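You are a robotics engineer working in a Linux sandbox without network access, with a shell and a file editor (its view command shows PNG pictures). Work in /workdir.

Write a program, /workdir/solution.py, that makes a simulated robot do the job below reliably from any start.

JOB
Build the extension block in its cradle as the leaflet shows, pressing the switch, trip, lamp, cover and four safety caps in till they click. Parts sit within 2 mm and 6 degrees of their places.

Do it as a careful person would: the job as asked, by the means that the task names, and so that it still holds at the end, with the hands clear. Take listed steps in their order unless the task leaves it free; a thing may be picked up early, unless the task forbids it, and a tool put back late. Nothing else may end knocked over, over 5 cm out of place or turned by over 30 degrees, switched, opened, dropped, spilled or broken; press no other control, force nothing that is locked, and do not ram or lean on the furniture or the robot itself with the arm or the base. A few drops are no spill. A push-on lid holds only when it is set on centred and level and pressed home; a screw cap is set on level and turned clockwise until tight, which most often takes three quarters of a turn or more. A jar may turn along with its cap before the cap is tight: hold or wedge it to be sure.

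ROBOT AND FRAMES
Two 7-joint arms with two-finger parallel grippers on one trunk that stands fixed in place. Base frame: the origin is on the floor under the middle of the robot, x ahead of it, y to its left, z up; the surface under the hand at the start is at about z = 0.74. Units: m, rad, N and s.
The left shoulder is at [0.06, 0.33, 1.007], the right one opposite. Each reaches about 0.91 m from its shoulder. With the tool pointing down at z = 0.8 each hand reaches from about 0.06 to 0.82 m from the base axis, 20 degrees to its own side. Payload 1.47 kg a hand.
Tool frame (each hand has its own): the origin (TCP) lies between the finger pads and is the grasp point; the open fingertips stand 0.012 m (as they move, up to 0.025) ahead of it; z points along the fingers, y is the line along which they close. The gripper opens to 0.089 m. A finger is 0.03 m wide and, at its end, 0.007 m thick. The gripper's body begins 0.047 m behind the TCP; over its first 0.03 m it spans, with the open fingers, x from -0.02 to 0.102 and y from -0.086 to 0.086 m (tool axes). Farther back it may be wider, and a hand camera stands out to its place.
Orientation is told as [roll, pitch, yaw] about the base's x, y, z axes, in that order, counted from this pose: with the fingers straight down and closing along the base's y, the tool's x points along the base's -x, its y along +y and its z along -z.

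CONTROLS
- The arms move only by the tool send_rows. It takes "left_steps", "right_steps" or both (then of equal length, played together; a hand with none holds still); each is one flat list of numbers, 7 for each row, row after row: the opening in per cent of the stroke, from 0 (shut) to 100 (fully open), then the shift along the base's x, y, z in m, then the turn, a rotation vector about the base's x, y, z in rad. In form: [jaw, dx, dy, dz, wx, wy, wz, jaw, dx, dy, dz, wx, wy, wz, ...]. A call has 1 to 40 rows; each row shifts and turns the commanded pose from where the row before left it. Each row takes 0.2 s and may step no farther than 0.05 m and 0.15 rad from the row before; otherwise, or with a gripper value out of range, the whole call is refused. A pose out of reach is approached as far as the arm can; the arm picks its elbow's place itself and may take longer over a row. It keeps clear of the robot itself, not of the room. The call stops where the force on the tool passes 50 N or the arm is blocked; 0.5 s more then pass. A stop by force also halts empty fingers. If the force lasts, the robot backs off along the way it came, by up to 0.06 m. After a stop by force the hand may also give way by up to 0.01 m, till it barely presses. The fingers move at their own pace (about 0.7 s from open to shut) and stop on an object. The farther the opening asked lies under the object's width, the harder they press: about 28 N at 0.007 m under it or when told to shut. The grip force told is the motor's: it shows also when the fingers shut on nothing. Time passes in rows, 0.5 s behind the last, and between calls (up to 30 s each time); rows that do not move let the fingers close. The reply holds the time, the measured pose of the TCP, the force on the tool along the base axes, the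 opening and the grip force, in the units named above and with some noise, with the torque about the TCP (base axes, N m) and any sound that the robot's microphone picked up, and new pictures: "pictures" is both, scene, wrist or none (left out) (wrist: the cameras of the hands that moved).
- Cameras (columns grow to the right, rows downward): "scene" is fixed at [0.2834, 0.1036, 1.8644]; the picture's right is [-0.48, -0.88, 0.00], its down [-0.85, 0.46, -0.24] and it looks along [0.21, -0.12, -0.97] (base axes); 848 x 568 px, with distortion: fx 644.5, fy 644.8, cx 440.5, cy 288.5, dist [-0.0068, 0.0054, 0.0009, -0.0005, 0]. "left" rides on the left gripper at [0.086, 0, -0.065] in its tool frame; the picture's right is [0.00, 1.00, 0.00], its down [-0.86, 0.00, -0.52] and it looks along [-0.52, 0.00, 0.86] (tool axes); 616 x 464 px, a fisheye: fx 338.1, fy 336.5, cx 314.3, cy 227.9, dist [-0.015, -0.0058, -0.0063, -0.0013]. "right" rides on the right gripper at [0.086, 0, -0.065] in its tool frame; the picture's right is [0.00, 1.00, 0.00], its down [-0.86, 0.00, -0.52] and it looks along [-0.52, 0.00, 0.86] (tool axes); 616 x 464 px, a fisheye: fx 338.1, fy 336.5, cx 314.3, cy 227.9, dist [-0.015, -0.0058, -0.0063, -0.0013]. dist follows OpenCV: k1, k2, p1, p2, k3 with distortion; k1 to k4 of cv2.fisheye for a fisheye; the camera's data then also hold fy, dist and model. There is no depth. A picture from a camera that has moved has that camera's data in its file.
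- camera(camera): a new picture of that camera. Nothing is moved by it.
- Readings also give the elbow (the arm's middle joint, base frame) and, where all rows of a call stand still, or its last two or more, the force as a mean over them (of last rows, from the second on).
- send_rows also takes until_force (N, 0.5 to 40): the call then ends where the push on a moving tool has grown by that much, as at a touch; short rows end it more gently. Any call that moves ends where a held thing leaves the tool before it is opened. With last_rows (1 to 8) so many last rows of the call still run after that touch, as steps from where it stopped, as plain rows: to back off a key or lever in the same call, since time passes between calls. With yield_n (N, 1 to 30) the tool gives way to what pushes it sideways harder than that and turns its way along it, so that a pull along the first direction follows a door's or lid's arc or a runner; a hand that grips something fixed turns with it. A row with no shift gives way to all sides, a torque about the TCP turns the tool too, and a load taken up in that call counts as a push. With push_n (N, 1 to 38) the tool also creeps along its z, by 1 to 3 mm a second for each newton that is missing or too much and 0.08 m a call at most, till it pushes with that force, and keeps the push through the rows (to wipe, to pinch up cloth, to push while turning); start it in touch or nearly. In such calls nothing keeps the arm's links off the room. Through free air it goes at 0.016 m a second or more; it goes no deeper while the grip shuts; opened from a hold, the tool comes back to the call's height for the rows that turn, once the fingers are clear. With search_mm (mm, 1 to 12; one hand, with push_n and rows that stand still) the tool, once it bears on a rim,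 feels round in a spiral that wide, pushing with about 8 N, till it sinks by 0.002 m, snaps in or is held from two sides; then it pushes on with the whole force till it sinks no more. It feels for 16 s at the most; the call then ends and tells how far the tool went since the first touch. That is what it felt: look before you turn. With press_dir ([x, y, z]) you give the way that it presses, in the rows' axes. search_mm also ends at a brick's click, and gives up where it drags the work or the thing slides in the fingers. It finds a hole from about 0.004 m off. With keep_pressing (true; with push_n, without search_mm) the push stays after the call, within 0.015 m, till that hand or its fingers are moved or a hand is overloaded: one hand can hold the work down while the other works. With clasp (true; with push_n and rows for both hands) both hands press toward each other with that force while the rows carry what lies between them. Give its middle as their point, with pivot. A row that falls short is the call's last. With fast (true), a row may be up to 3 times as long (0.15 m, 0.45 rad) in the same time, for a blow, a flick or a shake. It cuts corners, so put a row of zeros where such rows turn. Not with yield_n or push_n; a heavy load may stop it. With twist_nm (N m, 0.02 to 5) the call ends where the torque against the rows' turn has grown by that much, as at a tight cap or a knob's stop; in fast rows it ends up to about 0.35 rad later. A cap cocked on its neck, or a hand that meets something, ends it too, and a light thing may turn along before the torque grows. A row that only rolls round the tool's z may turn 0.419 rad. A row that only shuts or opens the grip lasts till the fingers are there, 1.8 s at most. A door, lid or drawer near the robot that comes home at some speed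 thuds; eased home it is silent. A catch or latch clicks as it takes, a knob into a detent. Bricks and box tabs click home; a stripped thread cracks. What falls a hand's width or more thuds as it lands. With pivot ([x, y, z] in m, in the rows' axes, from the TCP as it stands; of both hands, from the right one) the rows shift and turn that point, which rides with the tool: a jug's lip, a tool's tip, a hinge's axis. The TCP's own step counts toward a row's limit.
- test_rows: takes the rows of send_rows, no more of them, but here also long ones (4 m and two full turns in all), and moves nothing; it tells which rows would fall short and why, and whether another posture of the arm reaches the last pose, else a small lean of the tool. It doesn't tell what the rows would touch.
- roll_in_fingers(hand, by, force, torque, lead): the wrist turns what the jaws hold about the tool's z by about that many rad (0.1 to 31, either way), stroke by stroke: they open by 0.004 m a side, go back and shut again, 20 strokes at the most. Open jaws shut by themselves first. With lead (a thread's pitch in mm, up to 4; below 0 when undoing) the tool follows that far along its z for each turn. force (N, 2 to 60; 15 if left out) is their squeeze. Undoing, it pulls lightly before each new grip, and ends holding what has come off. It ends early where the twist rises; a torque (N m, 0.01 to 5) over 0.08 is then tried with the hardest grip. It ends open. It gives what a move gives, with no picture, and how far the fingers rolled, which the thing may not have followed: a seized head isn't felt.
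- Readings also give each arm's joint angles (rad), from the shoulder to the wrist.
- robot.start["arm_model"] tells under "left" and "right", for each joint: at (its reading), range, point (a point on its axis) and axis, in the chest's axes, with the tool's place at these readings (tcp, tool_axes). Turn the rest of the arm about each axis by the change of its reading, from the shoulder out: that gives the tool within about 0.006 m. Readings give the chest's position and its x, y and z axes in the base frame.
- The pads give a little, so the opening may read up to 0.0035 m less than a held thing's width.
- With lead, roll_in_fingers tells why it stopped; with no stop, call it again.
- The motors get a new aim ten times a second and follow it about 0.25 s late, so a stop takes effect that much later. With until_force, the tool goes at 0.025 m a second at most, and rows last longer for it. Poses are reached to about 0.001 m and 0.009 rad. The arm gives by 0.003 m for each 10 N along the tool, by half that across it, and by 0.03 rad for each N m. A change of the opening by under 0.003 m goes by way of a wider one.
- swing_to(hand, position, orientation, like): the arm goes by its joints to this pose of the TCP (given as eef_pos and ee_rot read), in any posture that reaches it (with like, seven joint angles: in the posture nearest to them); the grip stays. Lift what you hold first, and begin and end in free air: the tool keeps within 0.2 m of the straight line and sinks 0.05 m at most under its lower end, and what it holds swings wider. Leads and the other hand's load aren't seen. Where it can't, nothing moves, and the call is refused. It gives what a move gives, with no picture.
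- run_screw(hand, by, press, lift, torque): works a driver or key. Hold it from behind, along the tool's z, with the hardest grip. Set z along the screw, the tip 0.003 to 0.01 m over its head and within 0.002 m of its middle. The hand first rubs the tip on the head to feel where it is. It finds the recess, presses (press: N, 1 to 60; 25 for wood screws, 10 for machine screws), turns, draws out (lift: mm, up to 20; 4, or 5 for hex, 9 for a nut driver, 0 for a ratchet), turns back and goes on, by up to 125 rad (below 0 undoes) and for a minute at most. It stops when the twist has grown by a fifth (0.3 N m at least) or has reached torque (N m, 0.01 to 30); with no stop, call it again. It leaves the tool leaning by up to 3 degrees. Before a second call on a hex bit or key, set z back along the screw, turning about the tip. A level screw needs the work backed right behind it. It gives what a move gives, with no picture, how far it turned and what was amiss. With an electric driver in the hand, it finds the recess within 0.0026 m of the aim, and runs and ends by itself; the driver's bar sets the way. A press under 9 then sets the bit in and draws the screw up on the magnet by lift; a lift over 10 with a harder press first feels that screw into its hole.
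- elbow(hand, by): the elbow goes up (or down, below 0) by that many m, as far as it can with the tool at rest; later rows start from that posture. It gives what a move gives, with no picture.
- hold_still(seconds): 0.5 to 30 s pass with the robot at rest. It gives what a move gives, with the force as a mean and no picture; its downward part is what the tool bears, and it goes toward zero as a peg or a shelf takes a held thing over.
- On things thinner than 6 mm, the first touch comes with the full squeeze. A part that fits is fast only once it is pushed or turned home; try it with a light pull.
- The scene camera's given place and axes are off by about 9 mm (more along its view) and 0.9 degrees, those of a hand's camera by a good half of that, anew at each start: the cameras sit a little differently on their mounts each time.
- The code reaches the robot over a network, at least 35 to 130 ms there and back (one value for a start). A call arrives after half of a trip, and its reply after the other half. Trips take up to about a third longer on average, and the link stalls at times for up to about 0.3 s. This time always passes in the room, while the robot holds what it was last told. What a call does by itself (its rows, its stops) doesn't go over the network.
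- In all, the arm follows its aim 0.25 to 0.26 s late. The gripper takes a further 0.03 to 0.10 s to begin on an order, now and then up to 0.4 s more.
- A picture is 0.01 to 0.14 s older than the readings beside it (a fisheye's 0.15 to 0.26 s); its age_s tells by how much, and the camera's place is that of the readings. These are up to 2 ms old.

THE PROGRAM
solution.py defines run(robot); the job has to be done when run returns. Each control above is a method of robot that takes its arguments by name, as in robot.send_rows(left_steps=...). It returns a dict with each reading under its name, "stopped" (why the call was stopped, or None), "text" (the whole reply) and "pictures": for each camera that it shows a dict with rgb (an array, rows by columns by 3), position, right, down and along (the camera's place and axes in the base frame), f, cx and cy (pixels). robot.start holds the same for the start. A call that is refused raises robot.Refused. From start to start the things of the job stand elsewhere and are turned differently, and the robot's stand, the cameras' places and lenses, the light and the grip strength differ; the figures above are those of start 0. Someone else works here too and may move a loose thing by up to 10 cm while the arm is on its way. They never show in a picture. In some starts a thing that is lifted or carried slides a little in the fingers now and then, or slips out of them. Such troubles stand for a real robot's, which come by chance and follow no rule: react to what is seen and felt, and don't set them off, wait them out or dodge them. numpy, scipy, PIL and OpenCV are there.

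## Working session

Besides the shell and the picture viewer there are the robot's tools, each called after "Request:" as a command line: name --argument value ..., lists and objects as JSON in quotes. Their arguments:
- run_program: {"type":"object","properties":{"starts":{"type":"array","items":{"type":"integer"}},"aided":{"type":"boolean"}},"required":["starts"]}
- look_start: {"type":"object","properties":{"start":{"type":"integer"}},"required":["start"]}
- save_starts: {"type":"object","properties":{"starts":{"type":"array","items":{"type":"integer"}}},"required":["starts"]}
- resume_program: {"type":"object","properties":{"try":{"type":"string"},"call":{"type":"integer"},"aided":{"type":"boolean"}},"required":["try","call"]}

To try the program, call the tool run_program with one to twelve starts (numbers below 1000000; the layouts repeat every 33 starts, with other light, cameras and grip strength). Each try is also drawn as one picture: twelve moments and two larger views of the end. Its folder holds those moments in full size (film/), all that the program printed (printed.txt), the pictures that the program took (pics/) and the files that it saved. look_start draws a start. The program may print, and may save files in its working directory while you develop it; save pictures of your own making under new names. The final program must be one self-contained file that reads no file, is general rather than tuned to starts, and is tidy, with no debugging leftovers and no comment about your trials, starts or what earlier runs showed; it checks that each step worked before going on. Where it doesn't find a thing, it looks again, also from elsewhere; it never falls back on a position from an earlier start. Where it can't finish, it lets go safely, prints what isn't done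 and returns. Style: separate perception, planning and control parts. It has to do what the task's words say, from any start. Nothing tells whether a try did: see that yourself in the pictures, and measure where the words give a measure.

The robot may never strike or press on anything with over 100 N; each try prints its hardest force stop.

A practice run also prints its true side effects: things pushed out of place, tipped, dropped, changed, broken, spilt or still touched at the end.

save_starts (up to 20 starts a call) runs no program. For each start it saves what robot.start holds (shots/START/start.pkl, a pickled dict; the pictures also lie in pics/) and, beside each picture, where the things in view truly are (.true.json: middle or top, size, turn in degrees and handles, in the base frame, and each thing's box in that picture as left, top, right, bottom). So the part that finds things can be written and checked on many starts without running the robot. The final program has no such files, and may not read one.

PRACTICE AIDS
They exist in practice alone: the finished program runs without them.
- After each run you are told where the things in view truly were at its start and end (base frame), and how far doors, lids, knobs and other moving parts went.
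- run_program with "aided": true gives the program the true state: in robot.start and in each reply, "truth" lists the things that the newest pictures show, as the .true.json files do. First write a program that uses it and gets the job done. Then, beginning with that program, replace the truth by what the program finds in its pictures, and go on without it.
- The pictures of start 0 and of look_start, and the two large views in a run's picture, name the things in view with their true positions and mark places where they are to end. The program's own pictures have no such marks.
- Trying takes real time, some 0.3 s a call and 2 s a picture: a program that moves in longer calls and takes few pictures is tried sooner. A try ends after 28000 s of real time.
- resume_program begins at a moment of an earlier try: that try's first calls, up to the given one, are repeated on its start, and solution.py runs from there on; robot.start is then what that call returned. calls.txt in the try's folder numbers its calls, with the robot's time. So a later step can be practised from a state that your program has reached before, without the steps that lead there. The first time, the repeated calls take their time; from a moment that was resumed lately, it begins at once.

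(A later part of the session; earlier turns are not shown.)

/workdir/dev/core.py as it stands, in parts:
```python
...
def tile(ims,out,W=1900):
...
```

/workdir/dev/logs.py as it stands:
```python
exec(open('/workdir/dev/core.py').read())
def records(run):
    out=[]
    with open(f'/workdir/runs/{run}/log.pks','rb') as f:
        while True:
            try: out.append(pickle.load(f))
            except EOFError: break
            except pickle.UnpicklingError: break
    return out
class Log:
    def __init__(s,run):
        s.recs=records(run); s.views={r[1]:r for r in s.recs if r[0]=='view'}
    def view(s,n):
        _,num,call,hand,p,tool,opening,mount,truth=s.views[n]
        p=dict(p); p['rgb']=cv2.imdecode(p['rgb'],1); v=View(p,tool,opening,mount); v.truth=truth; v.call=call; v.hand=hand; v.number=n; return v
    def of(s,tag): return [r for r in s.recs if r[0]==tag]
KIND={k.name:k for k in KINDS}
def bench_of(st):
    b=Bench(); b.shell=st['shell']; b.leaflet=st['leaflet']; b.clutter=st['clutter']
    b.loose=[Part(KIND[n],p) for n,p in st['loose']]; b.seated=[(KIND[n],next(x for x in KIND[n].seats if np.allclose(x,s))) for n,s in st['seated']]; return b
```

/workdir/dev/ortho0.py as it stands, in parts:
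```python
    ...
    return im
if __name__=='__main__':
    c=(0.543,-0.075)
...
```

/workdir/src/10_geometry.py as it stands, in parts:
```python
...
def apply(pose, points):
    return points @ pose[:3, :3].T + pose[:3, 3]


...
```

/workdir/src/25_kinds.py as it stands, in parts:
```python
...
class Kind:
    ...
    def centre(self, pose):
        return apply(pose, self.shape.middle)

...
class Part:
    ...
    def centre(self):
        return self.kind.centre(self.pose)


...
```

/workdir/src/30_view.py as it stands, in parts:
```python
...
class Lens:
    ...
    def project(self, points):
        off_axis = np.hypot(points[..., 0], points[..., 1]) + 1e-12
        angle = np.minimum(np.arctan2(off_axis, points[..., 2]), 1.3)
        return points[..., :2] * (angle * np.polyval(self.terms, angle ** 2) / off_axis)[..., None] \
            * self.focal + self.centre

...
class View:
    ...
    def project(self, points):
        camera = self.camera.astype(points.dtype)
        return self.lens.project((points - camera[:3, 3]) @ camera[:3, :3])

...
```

```bash
cd /workdir && tail -32 runs/035_start22/trace.txt | cut -c1-260; tail -30 runs/035_start22/calls.txt | cut -c1-200; echo; tail -12 runs/035_start18/calls.txt | cut -c1-300; cat > dev/e10.py <<'E'
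exec(open('/workdir/dev/logs.py').read())
L=Log(sys.argv[1])
for r in L.of('call')[-int(sys.argv[2]):]:
    _,n,h,aim,pose,F,op,jaw,cnt,k,stopped,text,j=r
    print(n,h,(pose[:3,3]*1000).round(1),'z',pose[:3,2].round(2),'x',pose[:3,0].round(2),F,round(op*1000,1),cnt,k,stopped and stopped[:100],j)
E
python dev/e10.py 035_start22 10; python dev/e10.py 035_start18 12;  python dev/e10.py 035_start6 14
```

```text
  File "solution.py", line 2169, in _hover
    self.mover.travel(hand, shifted(tool, lift * Z))
    ~~~~~~~~~~~~~~~~~^^^^^^^^^^^^^^^^^^^^^^^^^^^^^^^
  File "solution.py", line 1861, in travel
    raise Setback(f"the {hand.side} arm found no way to its goal")
<run_path>.Setback: the left arm found no way to its goal

 162   347   unwind left [-2.4 -0.8  1.7  1.3 -2.3 -1.6 -0.5]
 163   349   SETBACK swing_to was refused: it found no way there; nothing moved
 163   349   SETBACK swing_to was refused: it found no way there; nothing moved
 163   349   SETBACK swing_to was refused: it found no way there; nothing moved
 164   350   SETBACK swing_to was refused: it found no way there; nothing moved
 164   350   SETBACK swing_to was refused: it found no way there; nothing moved
 164   350   SETBACK swing_to was refused: it found no way there; nothing moved
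 165   351   SETBACK swing_to was refused: it found no way there; nothing moved
 165   351   SETBACK swing_to was refused: it found no way there; nothing moved
 165   351   SETBACK swing_to was refused: it found no way there; nothing moved
 165   351   unwound left [-2.4 -0.8  1.7  1.3 -2.3 -1.6 -0.5]
 165   351   SETBACK the left arm found no way to its goal
 165   351   unwind left [-2.4 -0.8  1.7  1.3 -2.3 -1.6 -0.5]
 166   353   SETBACK swing_to was refused: it found no way there; nothing moved
 166   353   SETBACK swing_to was refused: it found no way there; nothing moved
 166   353   SETBACK swing_to was refused: it found no way there; nothing moved
 167   354   SETBACK swing_to was refused: it found no way there; nothing moved
 167   354   SETBACK swing_to was refused: it found no way there; nothing moved
 167   354   SETBACK swing_to was refused: it found no way there; nothing moved
 168   356   SETBACK swing_to was refused: it found no way there; nothing moved
 168   356   SETBACK swing_to was refused: it found no way there; nothing moved
 168   356   SETBACK swing_to was refused: it found no way there; nothing moved
 168   356   unwound left [-2.4 -0.8  1.7  1.3 -2.3 -1.6 -0.5]
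 168   356   SETBACK the left arm found no way to its goal
 168   356 END
230 345.5 s send_rows
231 345.8 s test_rows
232 345.9 s test_rows
233 346.0 s test_rows
234 346.7 s send_rows
235 347.0 s test_rows
236 347.1 s test_rows
237 347.1 s test_rows
238 347.4 s test_rows
239 348.8 s send_rows
240 349.0 s test_rows
241 350.2 s send_rows
242 350.5 s test_rows
243 350.6 s test_rows
244 350.6 s test_rows
245 351.4 s send_rows
246 351.7 s test_rows
247 351.8 s test_rows
248 351.8 s test_rows
249 351.9 s test_rows
250 353.1 s send_rows
251 353.4 s test_rows
252 354.5 s send_rows
253 354.8 s test_rows
254 354.9 s test_rows
255 355.0 s test_rows
256 355.7 s send_rows
257 356.0 s test_rows
258 356.1 s test_rows
259 356.1 s test_rows

228 355.5 s send_rows
229 356.4 s send_rows
230 358.1 s send_rows
231 358.5 s test_rows
232 359.4 s send_rows
233 366.0 s send_rows
234 366.9 s send_rows
235 368.1 s send_rows
236 369.8 s send_rows
237 369.9 s test_rows
238 370.8 s send_rows
239 377.6 s send_rows
162 0 [ 519.5  299.8 1019.4] z [ 0. -0. -1.] x [-1.  0. -0.] [ 0.4 -0.2 -0.9] 18.1 0 {} None [-2.414 -0.843  1.749  1.293 -2.313 -1.625 -0.522]
163 0 [499.2 299.8 939.9] z [ 0. -0. -1.] x [-1.  0. -0.] [-0.7 -1.   0.5] 18.1 3 {} None [-2.276 -0.829  1.773  1.62  -2.314 -1.388 -0.607]
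163 0 [499.2 299.8 939.9] z [ 0. -0. -1.] x [-1.  0. -0.] [-0.7 -1.   0.5] 18.1 0 {} None [-2.276 -0.829  1.773  1.62  -2.314 -1.388 -0.607]
164 0 [ 519.8  299.5 1019.3] z [ 0. -0. -1.] x [-1.  0. -0.] [ 0.1  0.2 -0.6] 18.1 3 {} None [-2.414 -0.848  1.744  1.293 -2.307 -1.628 -0.525]
165 0 [ 519.7  299.8 1018.9] z [ 0. -0. -1.] x [-1.  0. -0.] [ 0.6 -0.5  0.3] 18.1 1 {} None [-2.412 -0.846  1.744  1.295 -2.307 -1.627 -0.525]
165 0 [ 519.7  299.8 1018.9] z [ 0. -0. -1.] x [-1.  0. -0.] [ 0.6 -0.5  0.3] 18.1 0 {} None [-2.412 -0.846  1.744  1.295 -2.307 -1.627 -0.525]
166 0 [499.4 299.3 938.9] z [ 0. -0. -1.] x [-1.  0. -0.] [0.2 0.2 0. ] 18.1 3 {} None [-2.274 -0.834  1.77   1.621 -2.309 -1.389 -0.611]
166 0 [499.4 299.3 938.9] z [ 0. -0. -1.] x [-1.  0. -0.] [0.2 0.2 0. ] 18.1 0 {} None [-2.274 -0.834  1.77   1.621 -2.309 -1.389 -0.611]
167 0 [ 519.2  300.2 1020.4] z [ 0. -0. -1.] x [-1.  0. -0.] [-0.3  0.  -0.8] 18.1 3 {} None [-2.414 -0.848  1.737  1.293 -2.306 -1.632 -0.529]
168 0 [ 519.2  300.4 1019.9] z [ 0. -0. -1.] x [-1.  0. -0.] [ 0.9 -0.3 -0.3] 18.1 1 {} None [-2.412 -0.848  1.737  1.297 -2.306 -1.63  -0.529]
157 1 [439.8 -23.7 871.2] z [-0.    0.39 -0.92] x [-0.02 -0.92 -0.39] [-0.1  0.3  0.5] 18.2 0 {} None [-0.185  0.112  0.778  2.327  0.494  0.564  1.775]
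158 1 [600.  107.  797.8] z [-0.  0. -1.] x [0. 1. 0.] [-0.2  0.6 -0.8] 18.2 30 {} None [ 0.323  1.134  0.745  0.974 -0.7    1.25  -0.618]
159 1 [600.  107.  797.9] z [-0.  0. -1.] x [0. 1. 0.] [ 0.9  0.2 -1. ] 18.2 2 {'pictures': 'wrist'} None [ 0.321  1.134  0.745  0.974 -0.7    1.25  -0.618]
160 1 [600.6 107.1 798.1] z [-0.  0. -1.] x [0. 1. 0.] [-0.8 -0.9  0. ] 18.2 1 {} None [ 0.326  1.138  0.744  0.963 -0.7    1.253 -0.62 ]
161 1 [600.5 107.4 783.7] z [-0.  0. -1.] x [0. 1. 0.] [0.7 0.9 0.8] 18.2 6 {'until_force': 3} stopped in row 5 (right hand): the force on the tool changed by as much as was asked; the commanded  [ 0.326  1.155  0.733  0.974 -0.705  1.227 -0.616]
162 1 [599.2 106.9 810.1] z [-0.  0. -1.] x [0. 1. 0.] [0.4 0.  0.4] 18.2 2 {} None [ 0.325  1.114  0.742  0.97  -0.684  1.269 -0.621]
163 1 [385.4  58.5 788.4] z [ 0.   -0.01 -1.  ] x [ 0.   -1.    0.01] [ 0.1 -0.6 -0.1] 18.2 30 {} None [ 0.545  0.414  0.34   2.084 -0.222  0.684  2.601]
164 1 [385.3  58.  788.2] z [-0.   -0.01 -1.  ] x [ 0.   -1.    0.01] [ 0.3 -0.1 -0.1] 18.2 2 {'pictures': 'wrist'} None [ 0.545  0.414  0.34   2.084 -0.222  0.684  2.601]
165 1 [385.4  52.4 788.3] z [-0.   -0.01 -1.  ] x [ 0.   -1.    0.01] [ 0.2 -0.2  0.7] 18.2 2 {} None [ 0.536  0.403  0.339  2.101 -0.216  0.677  2.592]
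166 1 [385.3  52.3 774.8] z [-0.   -0.01 -1.  ] x [ 0.   -1.    0.01] [ 0.7 -0.9  1.5] 18.2 6 {'until_force': 3} stopped in row 5 (right hand): the force on the tool changed by as much as was asked; the commanded  [ 0.546  0.431  0.325  2.105 -0.232  0.646  2.602]
167 1 [384.4  52.9 806.5] z [ 0. -0. -1.] x [ 0. -1.  0.] [-0.2  0.4 -0.7] 18.2 2 {} None [ 0.534  0.361  0.346  2.1   -0.19   0.714  2.576]
168 1 [ 330.1 -500.6  970. ] z [-0.  0. -1.] x [-0.36  0.93  0.  ] [ 1.2 -0.2 -0.1] 18.2 31 {} None [ 0.26  -0.693 -0.689  2.492 -0.442  1.253 -2.094]
175 0 [666.1 149.1 798.3] z [ 0. -0. -1.] x [0.87 0.5  0.  ] [-0.2 -0.7  0.3] 17.7 20 {} None [ 0.14   0.747  0.197  1.477 -0.164  0.932  0.902]
176 0 [666.1 149.2 797.2] z [-0. -0. -1.] x [ 0.87  0.5  -0.  ] [-0.9 -0.1  0.7] 17.7 2 {'pictures': 'wrist'} None [ 0.14   0.75   0.197  1.475 -0.164  0.934  0.902]
177 0 [665.4 148.5 797.6] z [ 0.01  0.   -1.  ] x [0.87 0.5  0.01] [-0.3 -0.5  0.8] 17.7 1 {} None [ 0.143  0.74   0.195  1.491 -0.169  0.918  0.908]
178 0 [666.5 148.3 788.9] z [ 0.01  0.   -1.  ] x [0.87 0.5  0.01] [-0.1  0.1  0.7] 17.7 6 {'until_force': 3} stopped in row 4 (left hand): the force on the tool changed by as much as was asked; the commanded p [ 0.147  0.759  0.19   1.485 -0.171  0.906  0.909]
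179 0 [664.7 147.3 812.6] z [ 0.01  0.   -1.  ] x [0.87 0.5  0.01] [-0.4  0.2  0.2] 17.7 1 {} None [ 0.145  0.717  0.195  1.482 -0.161  0.949  0.906]
180 0 [399.  -46.3 788.2] z [ 0. -0. -1.] x [ 0.01 -1.    0.  ] [0.1 0.1 0.2] 17.7 21 {} None [ 0.171  0.497  0.691  2.079 -0.471  0.721 -0.401]
181 0 [399.  -46.3 788.2] z [-0.   -0.01 -1.  ] x [ 0.01 -1.    0.  ] [ 0.5 -0.8  0.2] 17.7 2 {'pictures': 'wrist'} None [ 0.171  0.497  0.691  2.077 -0.471  0.721 -0.401]
182 0 [399.6 -42.4 788.3] z [-0. -0. -1.] x [-0.01 -1.    0.  ] [-0.3 -0.2 -0.2] 17.7 1 {} None [ 0.159  0.492  0.696  2.089 -0.471  0.717 -0.424]
183 0 [399.3 -43.4 766.9] z [-0. -0. -1.] x [-0.01 -1.    0.  ] [-0.7 -0.5  0.6] 17.7 6 {'until_force': 3} stopped in row 6 (left hand): the force on the tool changed by as much as was asked; the commanded p [ 0.19   0.539  0.656  2.086 -0.515  0.677 -0.394]
184 0 [399.3 -43.3 766.9] z [-0. -0. -1.] x [-0.01 -1.    0.  ] [ 0.3 -0.6  0.3] 17.7 1 {} None [ 0.19   0.539  0.656  2.086 -0.515  0.679 -0.394]
185 0 [399.3 -43.2 766.9] z [-0. -0. -1.] x [-0.01 -1.    0.  ] [-0.6 -0.1  0.8] 21.3 1 {} None [ 0.19   0.539  0.656  2.086 -0.515  0.679 -0.394]
186 0 [399.3 -42.4 802.2] z [-0. -0. -1.] x [-0.01 -1.    0.  ] [ 0.2  0.1 -0.8] 21.3 3 {} None [ 0.143  0.459  0.717  2.087 -0.438  0.744 -0.447]
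186 0 [399.3 -42.4 802.2] z [-0. -0. -1.] x [-0.01 -1.    0.  ] [ 0.2  0.1 -0.8] 21.3 0 {} None [ 0.143  0.459  0.717  2.087 -0.438  0.744 -0.447]
187 0 [329.8 499.2 970.4] z [ 0. -0. -1.] x [-0.36 -0.93  0.  ] [ 1.  -0.3 -0.2] 21.3 15 {} None [-0.482 -0.529 -0.07   2.52  -0.035  1.148 -2.47 ]
```

```bash
cd /workdir && cat src/50_arm.py src/65_plans.py
```

```text
# ======================================================================================
# Planning: what an arm can reach
# ======================================================================================

TOOL_DOWN = np.diag([-1.0, 1.0, -1.0])


class Arm:
    """Kinematics of one arm, from the model that the robot gives at the start."""

    EASY_POSTURE = np.array([0, 0.3, 0, 1.8, 0, 1.2, 0])
    STRETCHED_ELBOW = 0.45
    WRIST, REACH = 0.247, 0.725

    def __init__(self, start, side):
        model = start["arm_model"][side]
        chest = pose_of(np.transpose(start["chest axes"]), start["chest position"])
        self.readings = np.array(model["at"])
        self.points = apply(chest, np.array(model["point"]))
        self.axes = unit(np.array(model["axis"])) @ chest[:3, :3].T
        self.tool = tool_pose(start, side)
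        self.limits = np.array(model["range"])
        self.limits[3, 0] = self.STRETCHED_ELBOW
        self.shoulder = self.points[0]
        self.outward = np.sign(self.shoulder[1])

    def forward(self, joints):
        """The tool's pose, and a point on each joint's axis with that axis."""
        rotation, shift = np.eye(3), np.zeros(3)
        points, axes = np.empty((7, 3)), np.empty((7, 3))
        for k, change in enumerate(joints - self.readings):
            points[k], axes[k] = rotation @ self.points[k] + shift, rotation @ self.axes[k]
            rotation = rotation @ turn(self.axes[k] * change)
            shift = points[k] - rotation @ self.points[k]
        return pose_of(rotation, shift) @ self.tool, points, axes

    def posture(self, pose, near=None, margin=0.1):
        """Joint angles that reach a pose with room to spare (from `near` without a detour), or None."""
        wrist = pose[:3, 3] - self.WRIST * pose[:3, 2] - self.shoulder
        if not 0.1 < norm(wrist) < self.REACH:
            return None
        joints = self._first_guess(pose, wrist) if near is None else near.copy()
        pull = np.array([0, 0, 1.0, 0, 0.4, 0, 0]) if near is None else np.zeros(7)
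        for count in range(40):
            tool, points, axes = self.forward(joints)
            miss = step_between(tool, pose) * (1, 1, 1, 0.25, 0.25, 0.25)
            if norm(miss) < 2e-4 and (count > 8 or near is not None):
                break
            slopes = np.vstack([np.cross(axes, tool[:3, 3] - points).T, 0.25 * axes.T])
            solver = slopes.T @ np.linalg.inv(slopes @ slopes.T + 1e-4 * np.eye(6))
            excess = joints - np.clip(joints, self.limits[:, 0] + 0.45, self.limits[:, 1] - 0.45)
            wish = -(0.5 * pull * joints + excess) * (count < 10 and near is None)
            change = solver @ (miss - slopes @ wish) + wish
            joints += change * min(1.0, 0.4 / np.abs(change).max())
            if near is None:
                joints[6] = (joints[6] + np.pi) % (2 * np.pi) - np.pi
        else:
            return None
        inside = (joints > self.limits[:, 0] + margin) & (joints < self.limits[:, 1] - margin)
        return joints if inside.all() else None

    def _first_guess(self, pose, wrist):
        joints = self.EASY_POSTURE.copy()
        joints[0] = np.arctan2(wrist[1], wrist[0]) * self.axes[0, 2]
        tool, _, axes = self.forward(joints)
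        aligned = pose_of(shortest_turn(tool[:3, 2], pose[:3, 2]) @ tool[:3, :3])
        joints[6] = turn_between(aligned, pose) @ pose[:3, 2] * np.sign(axes[6] @ tool[:3, 2])
        return joints

    def strain(self, tools):
        """A guess at how hard each pose is: a stretched arm, or the last joint near its stop."""
        wrists = tools[..., :3, 3] - self.WRIST * tools[..., :3, 2] - self.shoulder
        reach = norm(wrists)
        facing = np.einsum("...j,...jk->...k", wrists * (1, 1, 0), tools[..., :3, :2])
        from_stop = np.abs(np.arctan2(facing[..., 1], -facing[..., 0]))
        costs = (np.maximum(reach - 0.67, 0) / 0.04) ** 2 + 2 * np.maximum(1 - from_stop / 0.5, 0)
        return np.where(reach < self.REACH - 0.008, costs, np.inf)

    def reaches(self, tool, *others):
        """Whether the arm takes a pose with its wrist well bent, and goes on from there to each of the others."""
        joints = self.posture(tool, margin=0.15)
        return joints is not None and abs(joints[5]) > 0.25 \
            and all(self.posture(other, near=joints) is not None for other in others)

    def attitudes(self, start, joints, goal, posture):
        """A function that blends one attitude into another the way round that the last joint can go."""
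        roll = Z * (posture[6] - joints[6]) * np.sign(self.axes[6] @ self.tool[:3, 2])
        rest = turn_between(start, goal @ pose_of(turn(-roll)))
        return lambda share: turn(share * rest) @ start[:3, :3] @ turn(share * roll), norm(rest + start[:3, :3] @ roll)


def tool_pose(reply, side):
    attitude = Rotation.from_euler("xyz", reply[f"{side}_ee_rot"]).as_matrix()
    return pose_of(attitude @ TOOL_DOWN, reply[f"{side}_eef_pos"])


def attitude(yaw, pitch=0.0):
    """Tool attitude; at yaw 0 the camera is on the robot's side, and a pitch above 0 raises it."""
    return turn(yaw * Z) @ turn(pitch * Y) @ TOOL_DOWN


# ======================================================================================
# Planning: how a part gets from where it lies to its seat
# ======================================================================================

Stance = collections.namedtuple("Stance", "hand pose tool width")
Stance.__doc__ = "Which hand holds a part, the poses of the part and of the tool, and the width between the pads."
Plan = collections.namedtuple("Plan", "cost pick handover place seats")

DRAG_COST, REGRASP_COST, HANDOVER_COST, SAME_REST_COST = 1, 4, 5, 15
DRAG_SHARE, LONGEST_DRAG = 0.8, 0.26  # a dragged part follows the fingertips by this share of their way
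DRAG_STEPS = np.outer(BOTH, (0, 4, 8, 12, 16, 20, 25, 35, 50, 80, 120, 170, 230, 300, 370, 440)).ravel()[1:] * MM
DRAG_SHIFTS = np.array(list(itertools.product(DRAG_STEPS, repeat=2)))
FINGERTIPS = Grasps([(pose @ pose_of(TOOL_DOWN @ turn(pitch * Y)) @ pose_of(position=(aside, 0, -fingertip_lead(0))),
                      0, abs(aside) / 0.01)
                     for pose in turned_copies(np.eye(4), 12) for s in BOTH
                     for pitch, aside in ((0, 0), (0, 0.01 * s), (0.3 * s, 0.0146 * s), (0.6 * s, 0.0146 * s))])
MEETING_PLACE = np.array([0.44, 0, 0.87])
WITHDRAWAL, PRESS_GAP = 0.11, 0.005


def resembles(tools, other):
    """Which tool poses differ little from another."""
    near = norm(tools[..., :3, 3] - other[:3, 3]) < 0.025
    return near & (np.sum(tools[..., :3, :3] * other[:3, :3], axis=(-1, -2)) > 2.85)


class Station:
    """Where a part is taken up or set down: what that costs for each hand, pose of the part, and grasp."""

    def __init__(self, planner, relief, grasps, poses, easy_tilt, extra=0.0):
        self.arms, self.grasps, self.poses = planner.arms, grasps, np.array(poses)
        tilts = np.arccos(np.clip(-self.poses[:, 2, :3] @ grasps.poses[:, :3, 2].T, -1, 1))
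        self.pose_of, self.grasp_of = np.nonzero(tilts < min(1.1, 2.2 * easy_tilt))
        self.tools = self.poses[self.pose_of] @ grasps.poses[self.grasp_of]
        self.efforts = ((tilts / easy_tilt) ** 2 + extra)[self.pose_of, self.grasp_of]
        self.costs = self.efforts + [arm.strain(self.tools) for arm in self.arms]
        near = np.isfinite(self.costs).any(axis=0)
        self.costs[:, near] += relief.crowding(self.tools[near], grasps.widths[self.grasp_of[near]])
        for hand, tool in planner.failures:
            self.costs[hand, resembles(self.tools, tool)] += 2

    def by_grasp(self):
        """The least cost for each hand and grasp."""
        least = np.full((len(self.arms), len(self.grasps.widths)), np.inf)
        for hand, costs in enumerate(self.costs):
            np.minimum.at(least[hand], self.grasp_of, costs)
        return least

    def stance(self, hand, grasp):
        """The best stance with a grasp that the arm can really take; those that it cannot are struck out."""
        options = np.flatnonzero(self.grasp_of == grasp)
        best = options[np.argmin(self.costs[hand, options])]
        tool = self.tools[best]
        if np.isfinite(self.costs[hand, best]):
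            if self.arms[hand].reaches(tool, backed(tool, STANDOFF), shifted(tool, 0.08 * Z)):
                return Stance(hand, self.poses[self.pose_of[best]], tool, self.grasps.widths[grasp])
            self.costs[hand, resembles(self.tools, tool)] = np.inf
        return None


def cheapest(stations, hands=(0, 1)):
    """The cheapest way for one hand to serve all the stations with one grasp: its cost and its stances."""
    for _ in range(60):
        totals = (stations[0].grasps.weakness + sum(station.by_grasp() for station in stations))[list(hands)]
        hand, grasp = np.unravel_index(np.argmin(totals), totals.shape)
        if np.isinf(totals[hand, grasp]):
            break
        stances = [station.stance(hands[hand], grasp) for station in stations]
        if all(stances):
            return totals[hand, grasp], stances
    return np.inf, [None] * len(stations)


class Planner:
    """Chooses hands, grasps and the places in between."""

    def __init__(self, bench, arms):
        self.bench, self.arms = bench, arms
        self.failures = []

    def _source(self, kind, pose, relief):
        """A part that lies a little askew may be pinched as if it lay square. A blade on its side has to be;
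        one that stands may also be pinched with a lean."""
        options, centre = [(twin, 0) for twin in pose @ kind.twins[:3 if kind.round else 1]], kind.centre(pose)
        for twin, _ in list(options):
            for axis in twin[:3, :3].T[np.abs(twin[2, :3]) < 0.75]:
                square = about(centre, shortest_turn(axis, unit(axis * (1, 1, 0)))) @ twin
                moved = norm(apply(square, kind.shape.corners) - apply(twin, kind.shape.corners)).max()
                if 0.3 * MM < moved < (0.007 if kind.slender else 0.0035):
                    options.append((square, 0.5 + (moved / 0.004) ** 2))
        if kind.slender and abs(pose[2, 2]) < 0.5:
            options = [option for option in options if abs(option[0][2, 2]) < 0.05]
        elif kind.slender and abs(pose[2, 2]) > 0.9:
            options += [(about(centre, turn(lean * pose[:3, 0])) @ pose, 1.5) for lean in (-0.22, 0.22)]
        poses, extra = zip(*options)
        return Station(self, relief, grasps_of(kind), poses, 0.6, np.c_[list(extra)])

    def _mat(self, kind, rest, near, relief):
        spots = relief.free_spots(kind, rest, near)
        return Station(self, relief, grasps_of(kind), np.reshape(spots, (-1, 4, 4)), 0.6)

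    def _direct(self, source, target, extra, seats):
        cost, (pick, place) = cheapest([source, target])
        return Plan(cost + extra, pick, None, place, seats)

    def _handed_over(self, source, target, extra, seats, bound):
        """The best plan under a bound in which one hand takes the part up and the other sets it down."""
        grasps, best = source.grasps, Plan(bound, None, None, None, seats)
        for giver, taker in ((0, 1), (1, 0)):
            costs = [grasps.weakness + station.by_grasp()[hand] for station, hand in ((source, giver), (target, taker))]
            first, second = (np.argsort(cost)[:800] for cost in costs)
            totals = (costs[0][first, None] + costs[1][second] + extra + HANDOVER_COST).ravel()
            pairs = np.argsort(totals)[:min(np.sum(totals < best.cost), 150000)]
            pairs = np.array([first[pairs // len(second)], second[pairs % len(second)], pairs])
            apart = (pair for some in np.array_split(pairs, pairs.shape[1] // 2000 + 1, axis=1)
                     for pair in some.T[grasps.gaps(*some[:2]) > 0.003])
            for given, taken, pair in itertools.islice(apart, 300):
                pick, place = source.stance(giver, given), target.stance(taker, taken)
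                handover = pick and place and self._meeting(pick, place)
                if handover:
                    best = Plan(totals[pair], pick, handover, place, seats)
                    break
        return best if best.pick else best._replace(cost=np.inf)

    def _meeting(self, pick, place):
        """Stances in the air for the two grasps: each hand on its own side, the taker's camera looking down."""
        grasps = np.array([inverse(stance.pose) @ stance.tool for stance in (pick, place)])
        wrists = backed(grasps, Arm.WRIST)[:, :3, 3]
        level = shortest_turn(unit(wrists[0] - wrists[1]) * (place.hand - pick.hand), Y)
        middle = grasps[:, :3, 3].mean(axis=0)
        rotations = [turn(X * lean) @ turn(Y * roll) @ level
                     for lean in (0, -0.35, 0.35) for roll in np.arange(16) * np.pi / 8]
        poses = np.array([pose_of(rotation, MEETING_PLACE - rotation @ middle) for rotation in rotations])
        tools = poses[:, None] @ grasps
        costs = (tools[:, 1] @ NOMINAL_MOUNT)[:, 2, 2] + np.sum(np.square(1 + tools[:, :, 2, 2]), axis=1)
        costs += sum(self.arms[stance.hand].strain(tools[:, k]) for k, stance in enumerate((pick, place)))
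        relief = self.bench.relief()
        lifts = np.max([relief.lift(tools[:, k], hand_cloud(STROKE)) for k in range(2)] + [0 * costs], axis=0)
        for best in np.argsort(costs + 10 * lifts)[:12]:
            pose = shifted(poses[best], lifts[best] * Z)
            stances = [Stance(stance.hand, pose, pose @ grasp, stance.width)
                       for stance, grasp in zip((pick, place), grasps)]
            if all(self.arms[s.hand].reaches(s.tool, backed(s.tool, WITHDRAWAL)) for s in stances):
                return stances
        return None

    def seat(self, kind, seat, relief):
        grasps = grasps_of(kind)
        return Station(self, relief, grasps, self.bench.shell @ seat @ kind.twins, 0.38, grasps.weakness / 2)

    def plan(self, part, seat, without=()):
        """The best next move of a part: into its seat, or else to a place from where it gets there."""
        kind, relief = part.kind, self.bench.relief(but=[part, *without])
        source, target = self._source(kind, part.pose, relief), self.seat(kind, seat, relief)
        plans = [self._direct(source, target, 0, True)]
        if plans[0].cost > REGRASP_COST + 3:
            near = (self.bench.shell @ seat)[:2, 3] * (1, 0.5)
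            upright = self._mat(kind, kind.rests[0], near, relief)
            extra = REGRASP_COST + cheapest([target])[0]
            plans.append(self._direct(source, upright, extra, False))
            plans.append(self._handed_over(source, target, 0, True, min(plan.cost for plan in plans)))
            plans.append(self._handed_over(source, upright, extra, False, min(plan.cost for plan in plans)))
            if min(plan.cost for plan in plans) > SAME_REST_COST + extra:
                as_it_lies = self._mat(kind, kind.nearest_rest(part.pose), near, relief)
                plans.append(self._direct(source, as_it_lies, SAME_REST_COST + extra, False))
        best = min(plans, key=lambda plan: plan.cost)
        return best if np.isfinite(best.cost) else None

    def clearing(self, part):
        """A plan that takes a part out of the way, to the mat."""
        relief = self.bench.relief(but=[part])
        mat = self._mat(part.kind, part.kind.nearest_rest(part.pose), part.centre[:2], self.bench.relief())
        plan = self._direct(self._source(part.kind, part.pose, relief), mat, 0, False)
        return plan if plan.pick else None

    def _ease(self, kind, pose, shifts, relief):
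        """What it would cost to take up a part that lies level, after each of some shifts."""
        bare = self._source(kind, pose, Relief(floor=apply(pose, kind.shape.corners)[:, 2].min()))
        weakness, widths = (values[bare.grasp_of] for values in (bare.grasps.weakness, bare.grasps.widths))
        costs = np.full(len(shifts), np.inf)
        for best in np.argsort(weakness + bare.costs.min(axis=0))[:40]:
            tools = shifted(np.repeat(bare.tools[[best]], len(shifts), axis=0), shifts)
            strain = np.min([arm.strain(tools) for arm in self.arms], axis=0)
            crowding = relief.crowding(tools, np.full(len(tools), widths[best]))
            costs = np.minimum(costs, weakness[best] + bare.efforts[best] + strain + crowding)
        return costs

    def dragging(self, part):
        """Stances between which shut fingertips draw a low, hemmed-in part to where it is much easier to take up."""
        kind, relief, shell = part.kind, self.bench.relief(but=[part]), self.bench.shell
        rest, cloud = kind.nearest_rest(part.pose), apply(part.pose, kind.shape.cloud)
        here = self._source(kind, part.pose, relief)
        cost_here = min((here.grasps.weakness + here.by_grasp()).min(), 25)
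        budget = cost_here - DRAG_COST - (kind.centre(rest)[2] / 0.0025) ** 2
        if budget < 2:
            return None
        ground = ground_level(shell, cloud).min()
        rest = shifted(rest, (*part.centre[:2], ground))
        shifts = relief.slides(kind.shape, part.pose, rest, DRAG_SHIFTS @ shell[:3, :2].T)
        shifts = shifts[ground_level(shell, part.centre + shifts) == ground]
        costs = self._ease(kind, rest, shifts, relief) + 8 * norm(shifts)
        top = pose_of(shell[:3, :3], cloud[np.argmax(cloud[:, 2] - 0.2 * norm(cloud[:, :2] - part.centre[:2]))])
        for best in np.argsort(costs)[:min(10, np.sum(costs < budget))]:
            stroke = shifts[best] * min(1 / DRAG_SHARE, LONGEST_DRAG / norm(shifts[best]))
            way = [top, *line(top, shifted(top, stroke), 0.03)]
            cost, stances = cheapest([Station(self, relief, FINGERTIPS, [pose], 0.6) for pose in way])
            if costs[best] + cost / len(way) / 2 < budget:
                return stances[0], stances[-1]
        return None

    def release(self, hand, load, width):
        """A stance in which a hand can lay what it holds on the mat."""
        relief, kind = self.bench.relief(), load.kind
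        rests = (kind.rests[:, None] @ kind.twins[::max(1, len(kind.twins) // 4)]).reshape(-1, 4, 4)
        hanging = pose_of(TOOL_DOWN) @ load.pose
        hanging = shifted(hanging, -np.r_[kind.centre(hanging)[:2], apply(hanging, kind.shape.corners)[:, 2].min()])
        options = [(shifted(spot, Z * drop), 2 - spot[2, 2] + 500 * drop + 10 * (rest is hanging))
                   for rest in (*rests, hanging) for spot in relief.free_spots(kind, rest, MEETING_PLACE[:2])
                   for drop in (0, 0.004)]
        poses, extra = [pose for pose, _ in options], [cost for _, cost in options]
        grasp = Grasps([(inverse(load.pose), width, 0)])
        return cheapest([Station(self, relief, grasp, np.reshape(poses, (-1, 4, 4)), 0.6, np.c_[extra])], (hand,))[1][0]

    def pressing(self, point):
        """A stance in which shut fingers press straight down on a point of what is seated."""
        grasp = Grasps([(pose_of(TOOL_DOWN, fingertip_lead(0) * Z), 0, 0)])
        poses = shifted(turned_copies(pose_of(self.bench.shell[:3, :3]), 12), point + PRESS_GAP * Z)
        return cheapest([Station(self, self.bench.relief(), grasp, poses, 0.6)])[1][0]

    def spare(self, part, stance):
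        """How much wider than a part the jaws should open as they come in."""
        spares = np.array([0.012, 0.008, LEAST_SPARE]).clip(0, STROKE - stance.width)
        crowding = self.bench.relief(but=[part]).crowding(np.array([stance.tool] * 3), np.full(3, stance.width), spares)
        return spares[np.argmin(crowding + (0, 0.4, 1.6))]
```

```bash
cd /workdir && cat > dev/e11.py <<'E'
exec(open('/workdir/dev/logs.py').read())
K=KIND['cord entry']
for run in sorted(glob.glob('/workdir/runs/035_*')):
    run=os.path.basename(run); L=Log(run); print(run)
    for _,tag,nums,pose,off,st in L.of('label'):
        tr=[t for t in (L.views[nums[-1]][8] or []) if 'entry' in t['name']]
        t=tr[0] if tr else None
        print('  ',tag,nums,'off %.1f %.0f'%(off[0]*1000,np.degrees(off[1])),'tilt %.0f'%np.degrees(np.arccos(np.clip(pose[2,2],-1,1))),'zdir %.0f'%np.degrees(np.arctan2(pose[1,2],pose[0,2])), t and {k:v for k,v in t.items() if k in('tilt','turn','yaw')})
print(t)
E
python dev/e11.py | head -75
```

```text
035_start11
   start [19, 20] off 2.6 2 tilt 1 zdir 120 {'yaw': -68.0, 'tilt': 0}
   start [21, 22] off 2.6 1 tilt 0 zdir -167 {'yaw': -68.0, 'tilt': 0}
   recheck [23] off 0.0 0 tilt 0 zdir 124 {'yaw': -68.0, 'tilt': 0}
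   flat mat [27, 28] off 0.7 1 tilt 90 zdir -1 {'yaw': 131.0, 'tilt': 90}
   flat mat [29, 30] off 0.8 4 tilt 88 zdir 1 {'yaw': 131.0, 'tilt': 90}
   flat mat [31, 32] off 0.3 1 tilt 88 zdir 1 {'yaw': 131.0, 'tilt': 90}
   recheck [33] off 0.0 0 tilt 89 zdir 0 {'yaw': 131.0, 'tilt': 90}
   down mat [37, 38] off 0.2 0 tilt 180 zdir -14 None
   down mat [39, 40] off 0.1 0 tilt 180 zdir -3 None
   down mat [41, 42] off 0.1 0 tilt 180 zdir -5 None
   recheck [43] off 0.0 0 tilt 180 zdir 3 None
   side wood [45, 46] off 1.0 2 tilt 90 zdir 1 {'yaw': -89.0, 'tilt': 90}
   side wood [47, 48] off 0.3 0 tilt 90 zdir 1 {'yaw': -89.0, 'tilt': 90}
   side wood [49, 50] off 0.2 0 tilt 90 zdir 1 {'yaw': -89.0, 'tilt': 90}
   recheck [51] off 0.0 0 tilt 90 zdir 1 {'yaw': -89.0, 'tilt': 90}
035_start14
   start [19, 20] off 0.2 0 tilt 0 zdir 142 {'yaw': -46.0, 'tilt': 0}
   start [21, 22] off 0.1 0 tilt 0 zdir 145 {'yaw': -46.0, 'tilt': 0}
   recheck [23] off 0.0 0 tilt 0 zdir 133 {'yaw': -46.0, 'tilt': 0}
   flat mat [27, 28] off 0.6 0 tilt 90 zdir -0 {'yaw': -49.0, 'tilt': 90}
   flat mat [29, 30] off 0.4 1 tilt 90 zdir 1 {'yaw': -49.0, 'tilt': 90}
   flat mat [31, 32] off 0.7 3 tilt 87 zdir 1 {'yaw': -49.0, 'tilt': 90}
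   recheck [33] off 0.0 0 tilt 89 zdir 1 {'yaw': -49.0, 'tilt': 90}
   down wood [37, 38] off 0.8 0 tilt 180 zdir 123 {'yaw': 0.0, 'tilt': 180}
   down wood [39, 40] off 0.1 0 tilt 180 zdir 6 {'yaw': 0.0, 'tilt': 180}
   down wood [41, 42] off 1.4 1 tilt 179 zdir 16 {'yaw': 0.0, 'tilt': 180}
   recheck [43] off 0.0 0 tilt 180 zdir 53 {'yaw': 0.0, 'tilt': 180}
   side mat [45, 46] off 2.0 1 tilt 90 zdir -89 {'yaw': 0.0, 'tilt': 90}
   side mat [47, 48] off 0.2 1 tilt 90 zdir -90 {'yaw': 0.0, 'tilt': 90}
   side mat [49, 50] off 0.3 0 tilt 90 zdir -89 {'yaw': 0.0, 'tilt': 90}
   recheck [51] off 0.0 0 tilt 90 zdir -91 {'yaw': 0.0, 'tilt': 90}
   flat wood [55, 56] off 0.7 1 tilt 90 zdir -29 {'yaw': -79.0, 'tilt': 90}
   flat wood [57, 58] off 0.1 0 tilt 90 zdir -29 {'yaw': -79.0, 'tilt': 90}
   flat wood [59, 60] off 0.3 1 tilt 90 zdir -30 {'yaw': -79.0, 'tilt': 90}
   recheck [61] off 0.0 0 tilt 90 zdir -30 {'yaw': -79.0, 'tilt': 90}
   flat pad [63, 64] off 1.3 2 tilt 90 zdir -152 {'yaw': 157.0, 'tilt': 90}
   flat pad [65, 66] off 0.7 1 tilt 90 zdir -151 {'yaw': 157.0, 'tilt': 90}
   flat pad [67, 68] off 1.1 2 tilt 92 zdir -151 {'yaw': 157.0, 'tilt': 90}
   recheck [69] off 0.0 0 tilt 89 zdir -151 {'yaw': 157.0, 'tilt': 90}
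035_start18
   start [19, 20] off 0.8 1 tilt 0 zdir 160 {'yaw': -26.0, 'tilt': 0}
   start [21, 22] off 0.4 0 tilt 0 zdir 158 {'yaw': -26.0, 'tilt': 0}
   recheck [23] off 0.0 0 tilt 0 zdir 154 {'yaw': -26.0, 'tilt': 0}
   flat mat [25, 26] off 1.1 1 tilt 89 zdir 90 {'yaw': 41.0, 'tilt': 90}
   flat mat [27, 28] off 0.3 3 tilt 88 zdir 91 {'yaw': 41.0, 'tilt': 90}
   flat mat [29, 30] off 0.8 3 tilt 90 zdir 91 {'yaw': 41.0, 'tilt': 90}
   recheck [31] off 0.0 0 tilt 87 zdir 91 {'yaw': 41.0, 'tilt': 90}
   down wood [35, 36] off 1.6 2 tilt 178 zdir 81 None
   down wood [37, 38] off 0.2 2 tilt 179 zdir 12 None
   down wood [39, 40] off 0.2 0 tilt 180 zdir -22 None
   recheck [41] off 0.0 0 tilt 180 zdir 14 None
   side pad [43, 44] off 1.4 1 tilt 90 zdir -30 {'yaw': 60.0, 'tilt': 90}
   side pad [45, 46] off 0.6 1 tilt 89 zdir -30 {'yaw': 60.0, 'tilt': 90}
   side pad [47, 48] off 0.3 0 tilt 89 zdir -30 {'yaw': 60.0, 'tilt': 90}
   recheck [49] off 0.0 0 tilt 89 zdir -30 {'yaw': 60.0, 'tilt': 90}
035_start2
   start [19, 20] off 0.3 1 tilt 0 zdir -56 {'yaw': -22.0, 'tilt': 0}
   start [21, 22] off 0.6 2 tilt 2 zdir -80 {'yaw': -22.0, 'tilt': 0}
   recheck [23] off 0.0 0 tilt 0 zdir -38 {'yaw': -22.0, 'tilt': 0}
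   flat mat [27, 28] off 0.3 0 tilt 90 zdir 0 {'yaw': -49.0, 'tilt': 90}
   flat mat [29, 30] off 0.7 1 tilt 90 zdir 1 {'yaw': -49.0, 'tilt': 90}
   flat mat [31, 32] off 0.1 0 tilt 90 zdir 1 {'yaw': -49.0, 'tilt': 90}
   recheck [33] off 0.0 0 tilt 90 zdir 1 {'yaw': -49.0, 'tilt': 90}
   down mat [37, 38] off 2.4 1 tilt 179 zdir -98 None
   down mat [39, 40] off 0.4 1 tilt 180 zdir 2 None
   down mat [41, 42] off 0.1 1 tilt 180 zdir 6 None
   recheck [43] off 0.0 0 tilt 180 zdir -6 None
   side pad [45, 46] off 0.7 0 tilt 90 zdir -90 {'yaw': 0.0, 'tilt': 90}
   side pad [47, 48] off 0.6 1 tilt 91 zdir -90 {'yaw': 0.0, 'tilt': 90}
   side pad [49, 50] off 0.3 2 tilt 92 zdir -89 {'yaw': 0.0, 'tilt': 90}
   recheck [51] off 0.0 0 tilt 91 zdir -90 {'yaw': 0.0, 'tilt': 90}
   flat wood [55, 56] off 0.7 1 tilt 90 zdir -59 {'yaw': -111.0, 'tilt': 90}
   flat wood [57, 58] off 0.5 1 tilt 90 zdir -60 {'yaw': -111.0, 'tilt': 90}
   flat wood [59, 60] off 1.3 2 tilt 91 zdir -59 {'yaw': -111.0, 'tilt': 90}
```

```bash
cd /workdir && cat > dev/e12.py <<'E'
exec(open('/workdir/dev/logs.py').read())
K=KIND['cord entry']
def crop(v,pose,S=5,half=38,mark=True):
    c=v.project(K.centre(pose)[None])[0]
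    M=np.array([[S,0,-(c[0]-half)*S],[0,S,-(c[1]-half)*S]])
    im=cv2.warpAffine(v.rgb[...,::-1],M,(2*half*S,2*half*S),flags=cv2.INTER_CUBIC)
    lo,hi=np.percentile(im,(0.3,99.7)); im=np.clip((im-lo)*255./(hi-lo),0,255).astype(np.uint8)
    if mark:
        f=v.project(apply(pose,np.array([[0,0,-0.005]])))[0]; cv2.circle(im,tuple((M@np.r_[f,1]).astype(int)),4,(0,0,255),-1)
    return im
if __name__=='__main__':
    ims=[]
    for run in sys.argv[2].split(','):
        L=Log('035_start'+run)
        for _,tag,nums,pose,off,st in L.of('label'):
            if any(tag.startswith(t) for t in sys.argv[3].split(',')):
                for n in nums:
                    im=crop(L.view(n),pose,S=int(sys.argv[4]) if len(sys.argv)>4 else 4); cv2.putText(im,f'{run} {tag} {n}',(3,14),0,0.5,(0,255,255)); ims.append(im)
    tile(ims,sys.argv[1])
E
python dev/e12.py v/a.png 2 "start,flat mat,down,side"
```

```text
(no output)
```

View /workdir/v/a.png

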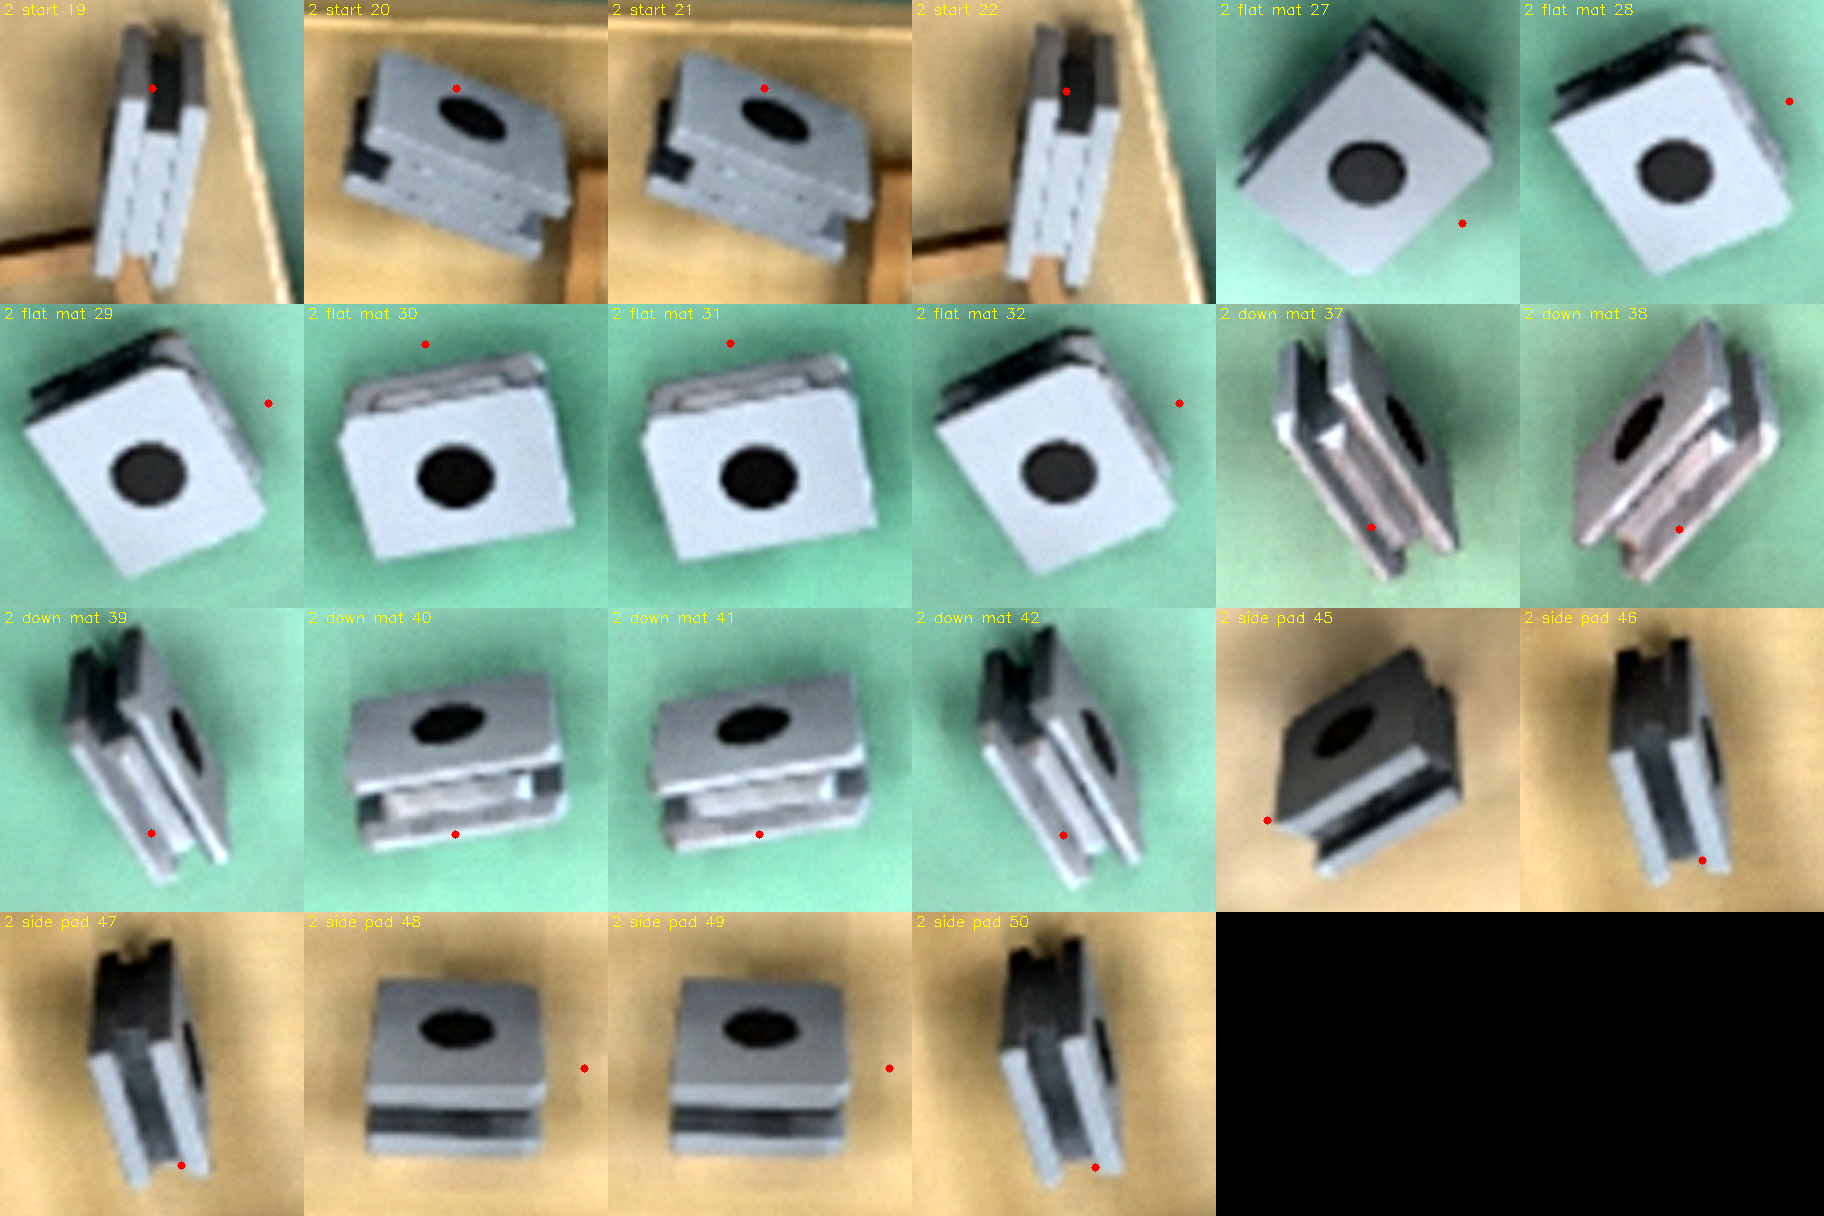

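```bash
cd /workdir && cat > dev/e13.py <<'E'
exec(open('/workdir/dev/logs.py').read())
K=KIND['cord entry']
data=[]
for run in sorted(glob.glob('/workdir/runs/035_*')):
    run=os.path.basename(run); L=Log(run); last=None
    for _,tag,nums,pose,off,st in L.of('label'):
        if tag=='recheck': tag='re '+last
        else: last=tag
        tr=[t for t in (L.views[nums[-1]][8] or []) if 'entry' in t['name']]
        data.append(dict(run=run,tag=tag,views=[L.views[n] for n in nums],pose=pose,off=off,st=st,truth=tr and tr[0]))
        if off[1]>0.3 or off[0]>0.004 or (tr and abs(tr[0]['tilt']-np.degrees(np.arccos(np.clip(pose[2,2],-1,1))))>15): print('odd',run,tag,nums,off,tr and tr[0]['tilt'],pose[2,2])
pickle.dump(data,open('/workdir/keep/entry.pkl','wb'))
print(len(data),collections.Counter(d['tag'] for d in data))
E
python dev/e13.py; ls -la keep; python dev/e12.py v/a.png 3,25,2 "seat" 3
```

```text
173 Counter({'flat mat': 24, 'start': 16, 'down mat': 15, 'flat wood': 12, 'flat pad': 12, 'side wood': 9, 'down wood': 9, 'side pad': 9, 're start': 8, 're flat mat': 8, 'side mat': 6, 'seat down': 6, 'seat up': 6, 're down mat': 5, 're flat wood': 4, 're flat pad': 4, 're side wood': 3, 're down wood': 3, 're side pad': 3, 'seat down near': 3, 're seat down': 3, 'seat up near': 3, 're side mat': 2})
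total 148996
drwxr-xr-x  3 agent agent      4096 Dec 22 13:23 .
drwxr-xr-x 17 agent agent      4096 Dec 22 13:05 ..
-rw-r--r--  1 agent agent 152547947 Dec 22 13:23 entry.pkl
drwxr-xr-x  2 agent agent     12288 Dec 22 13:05 p96
```

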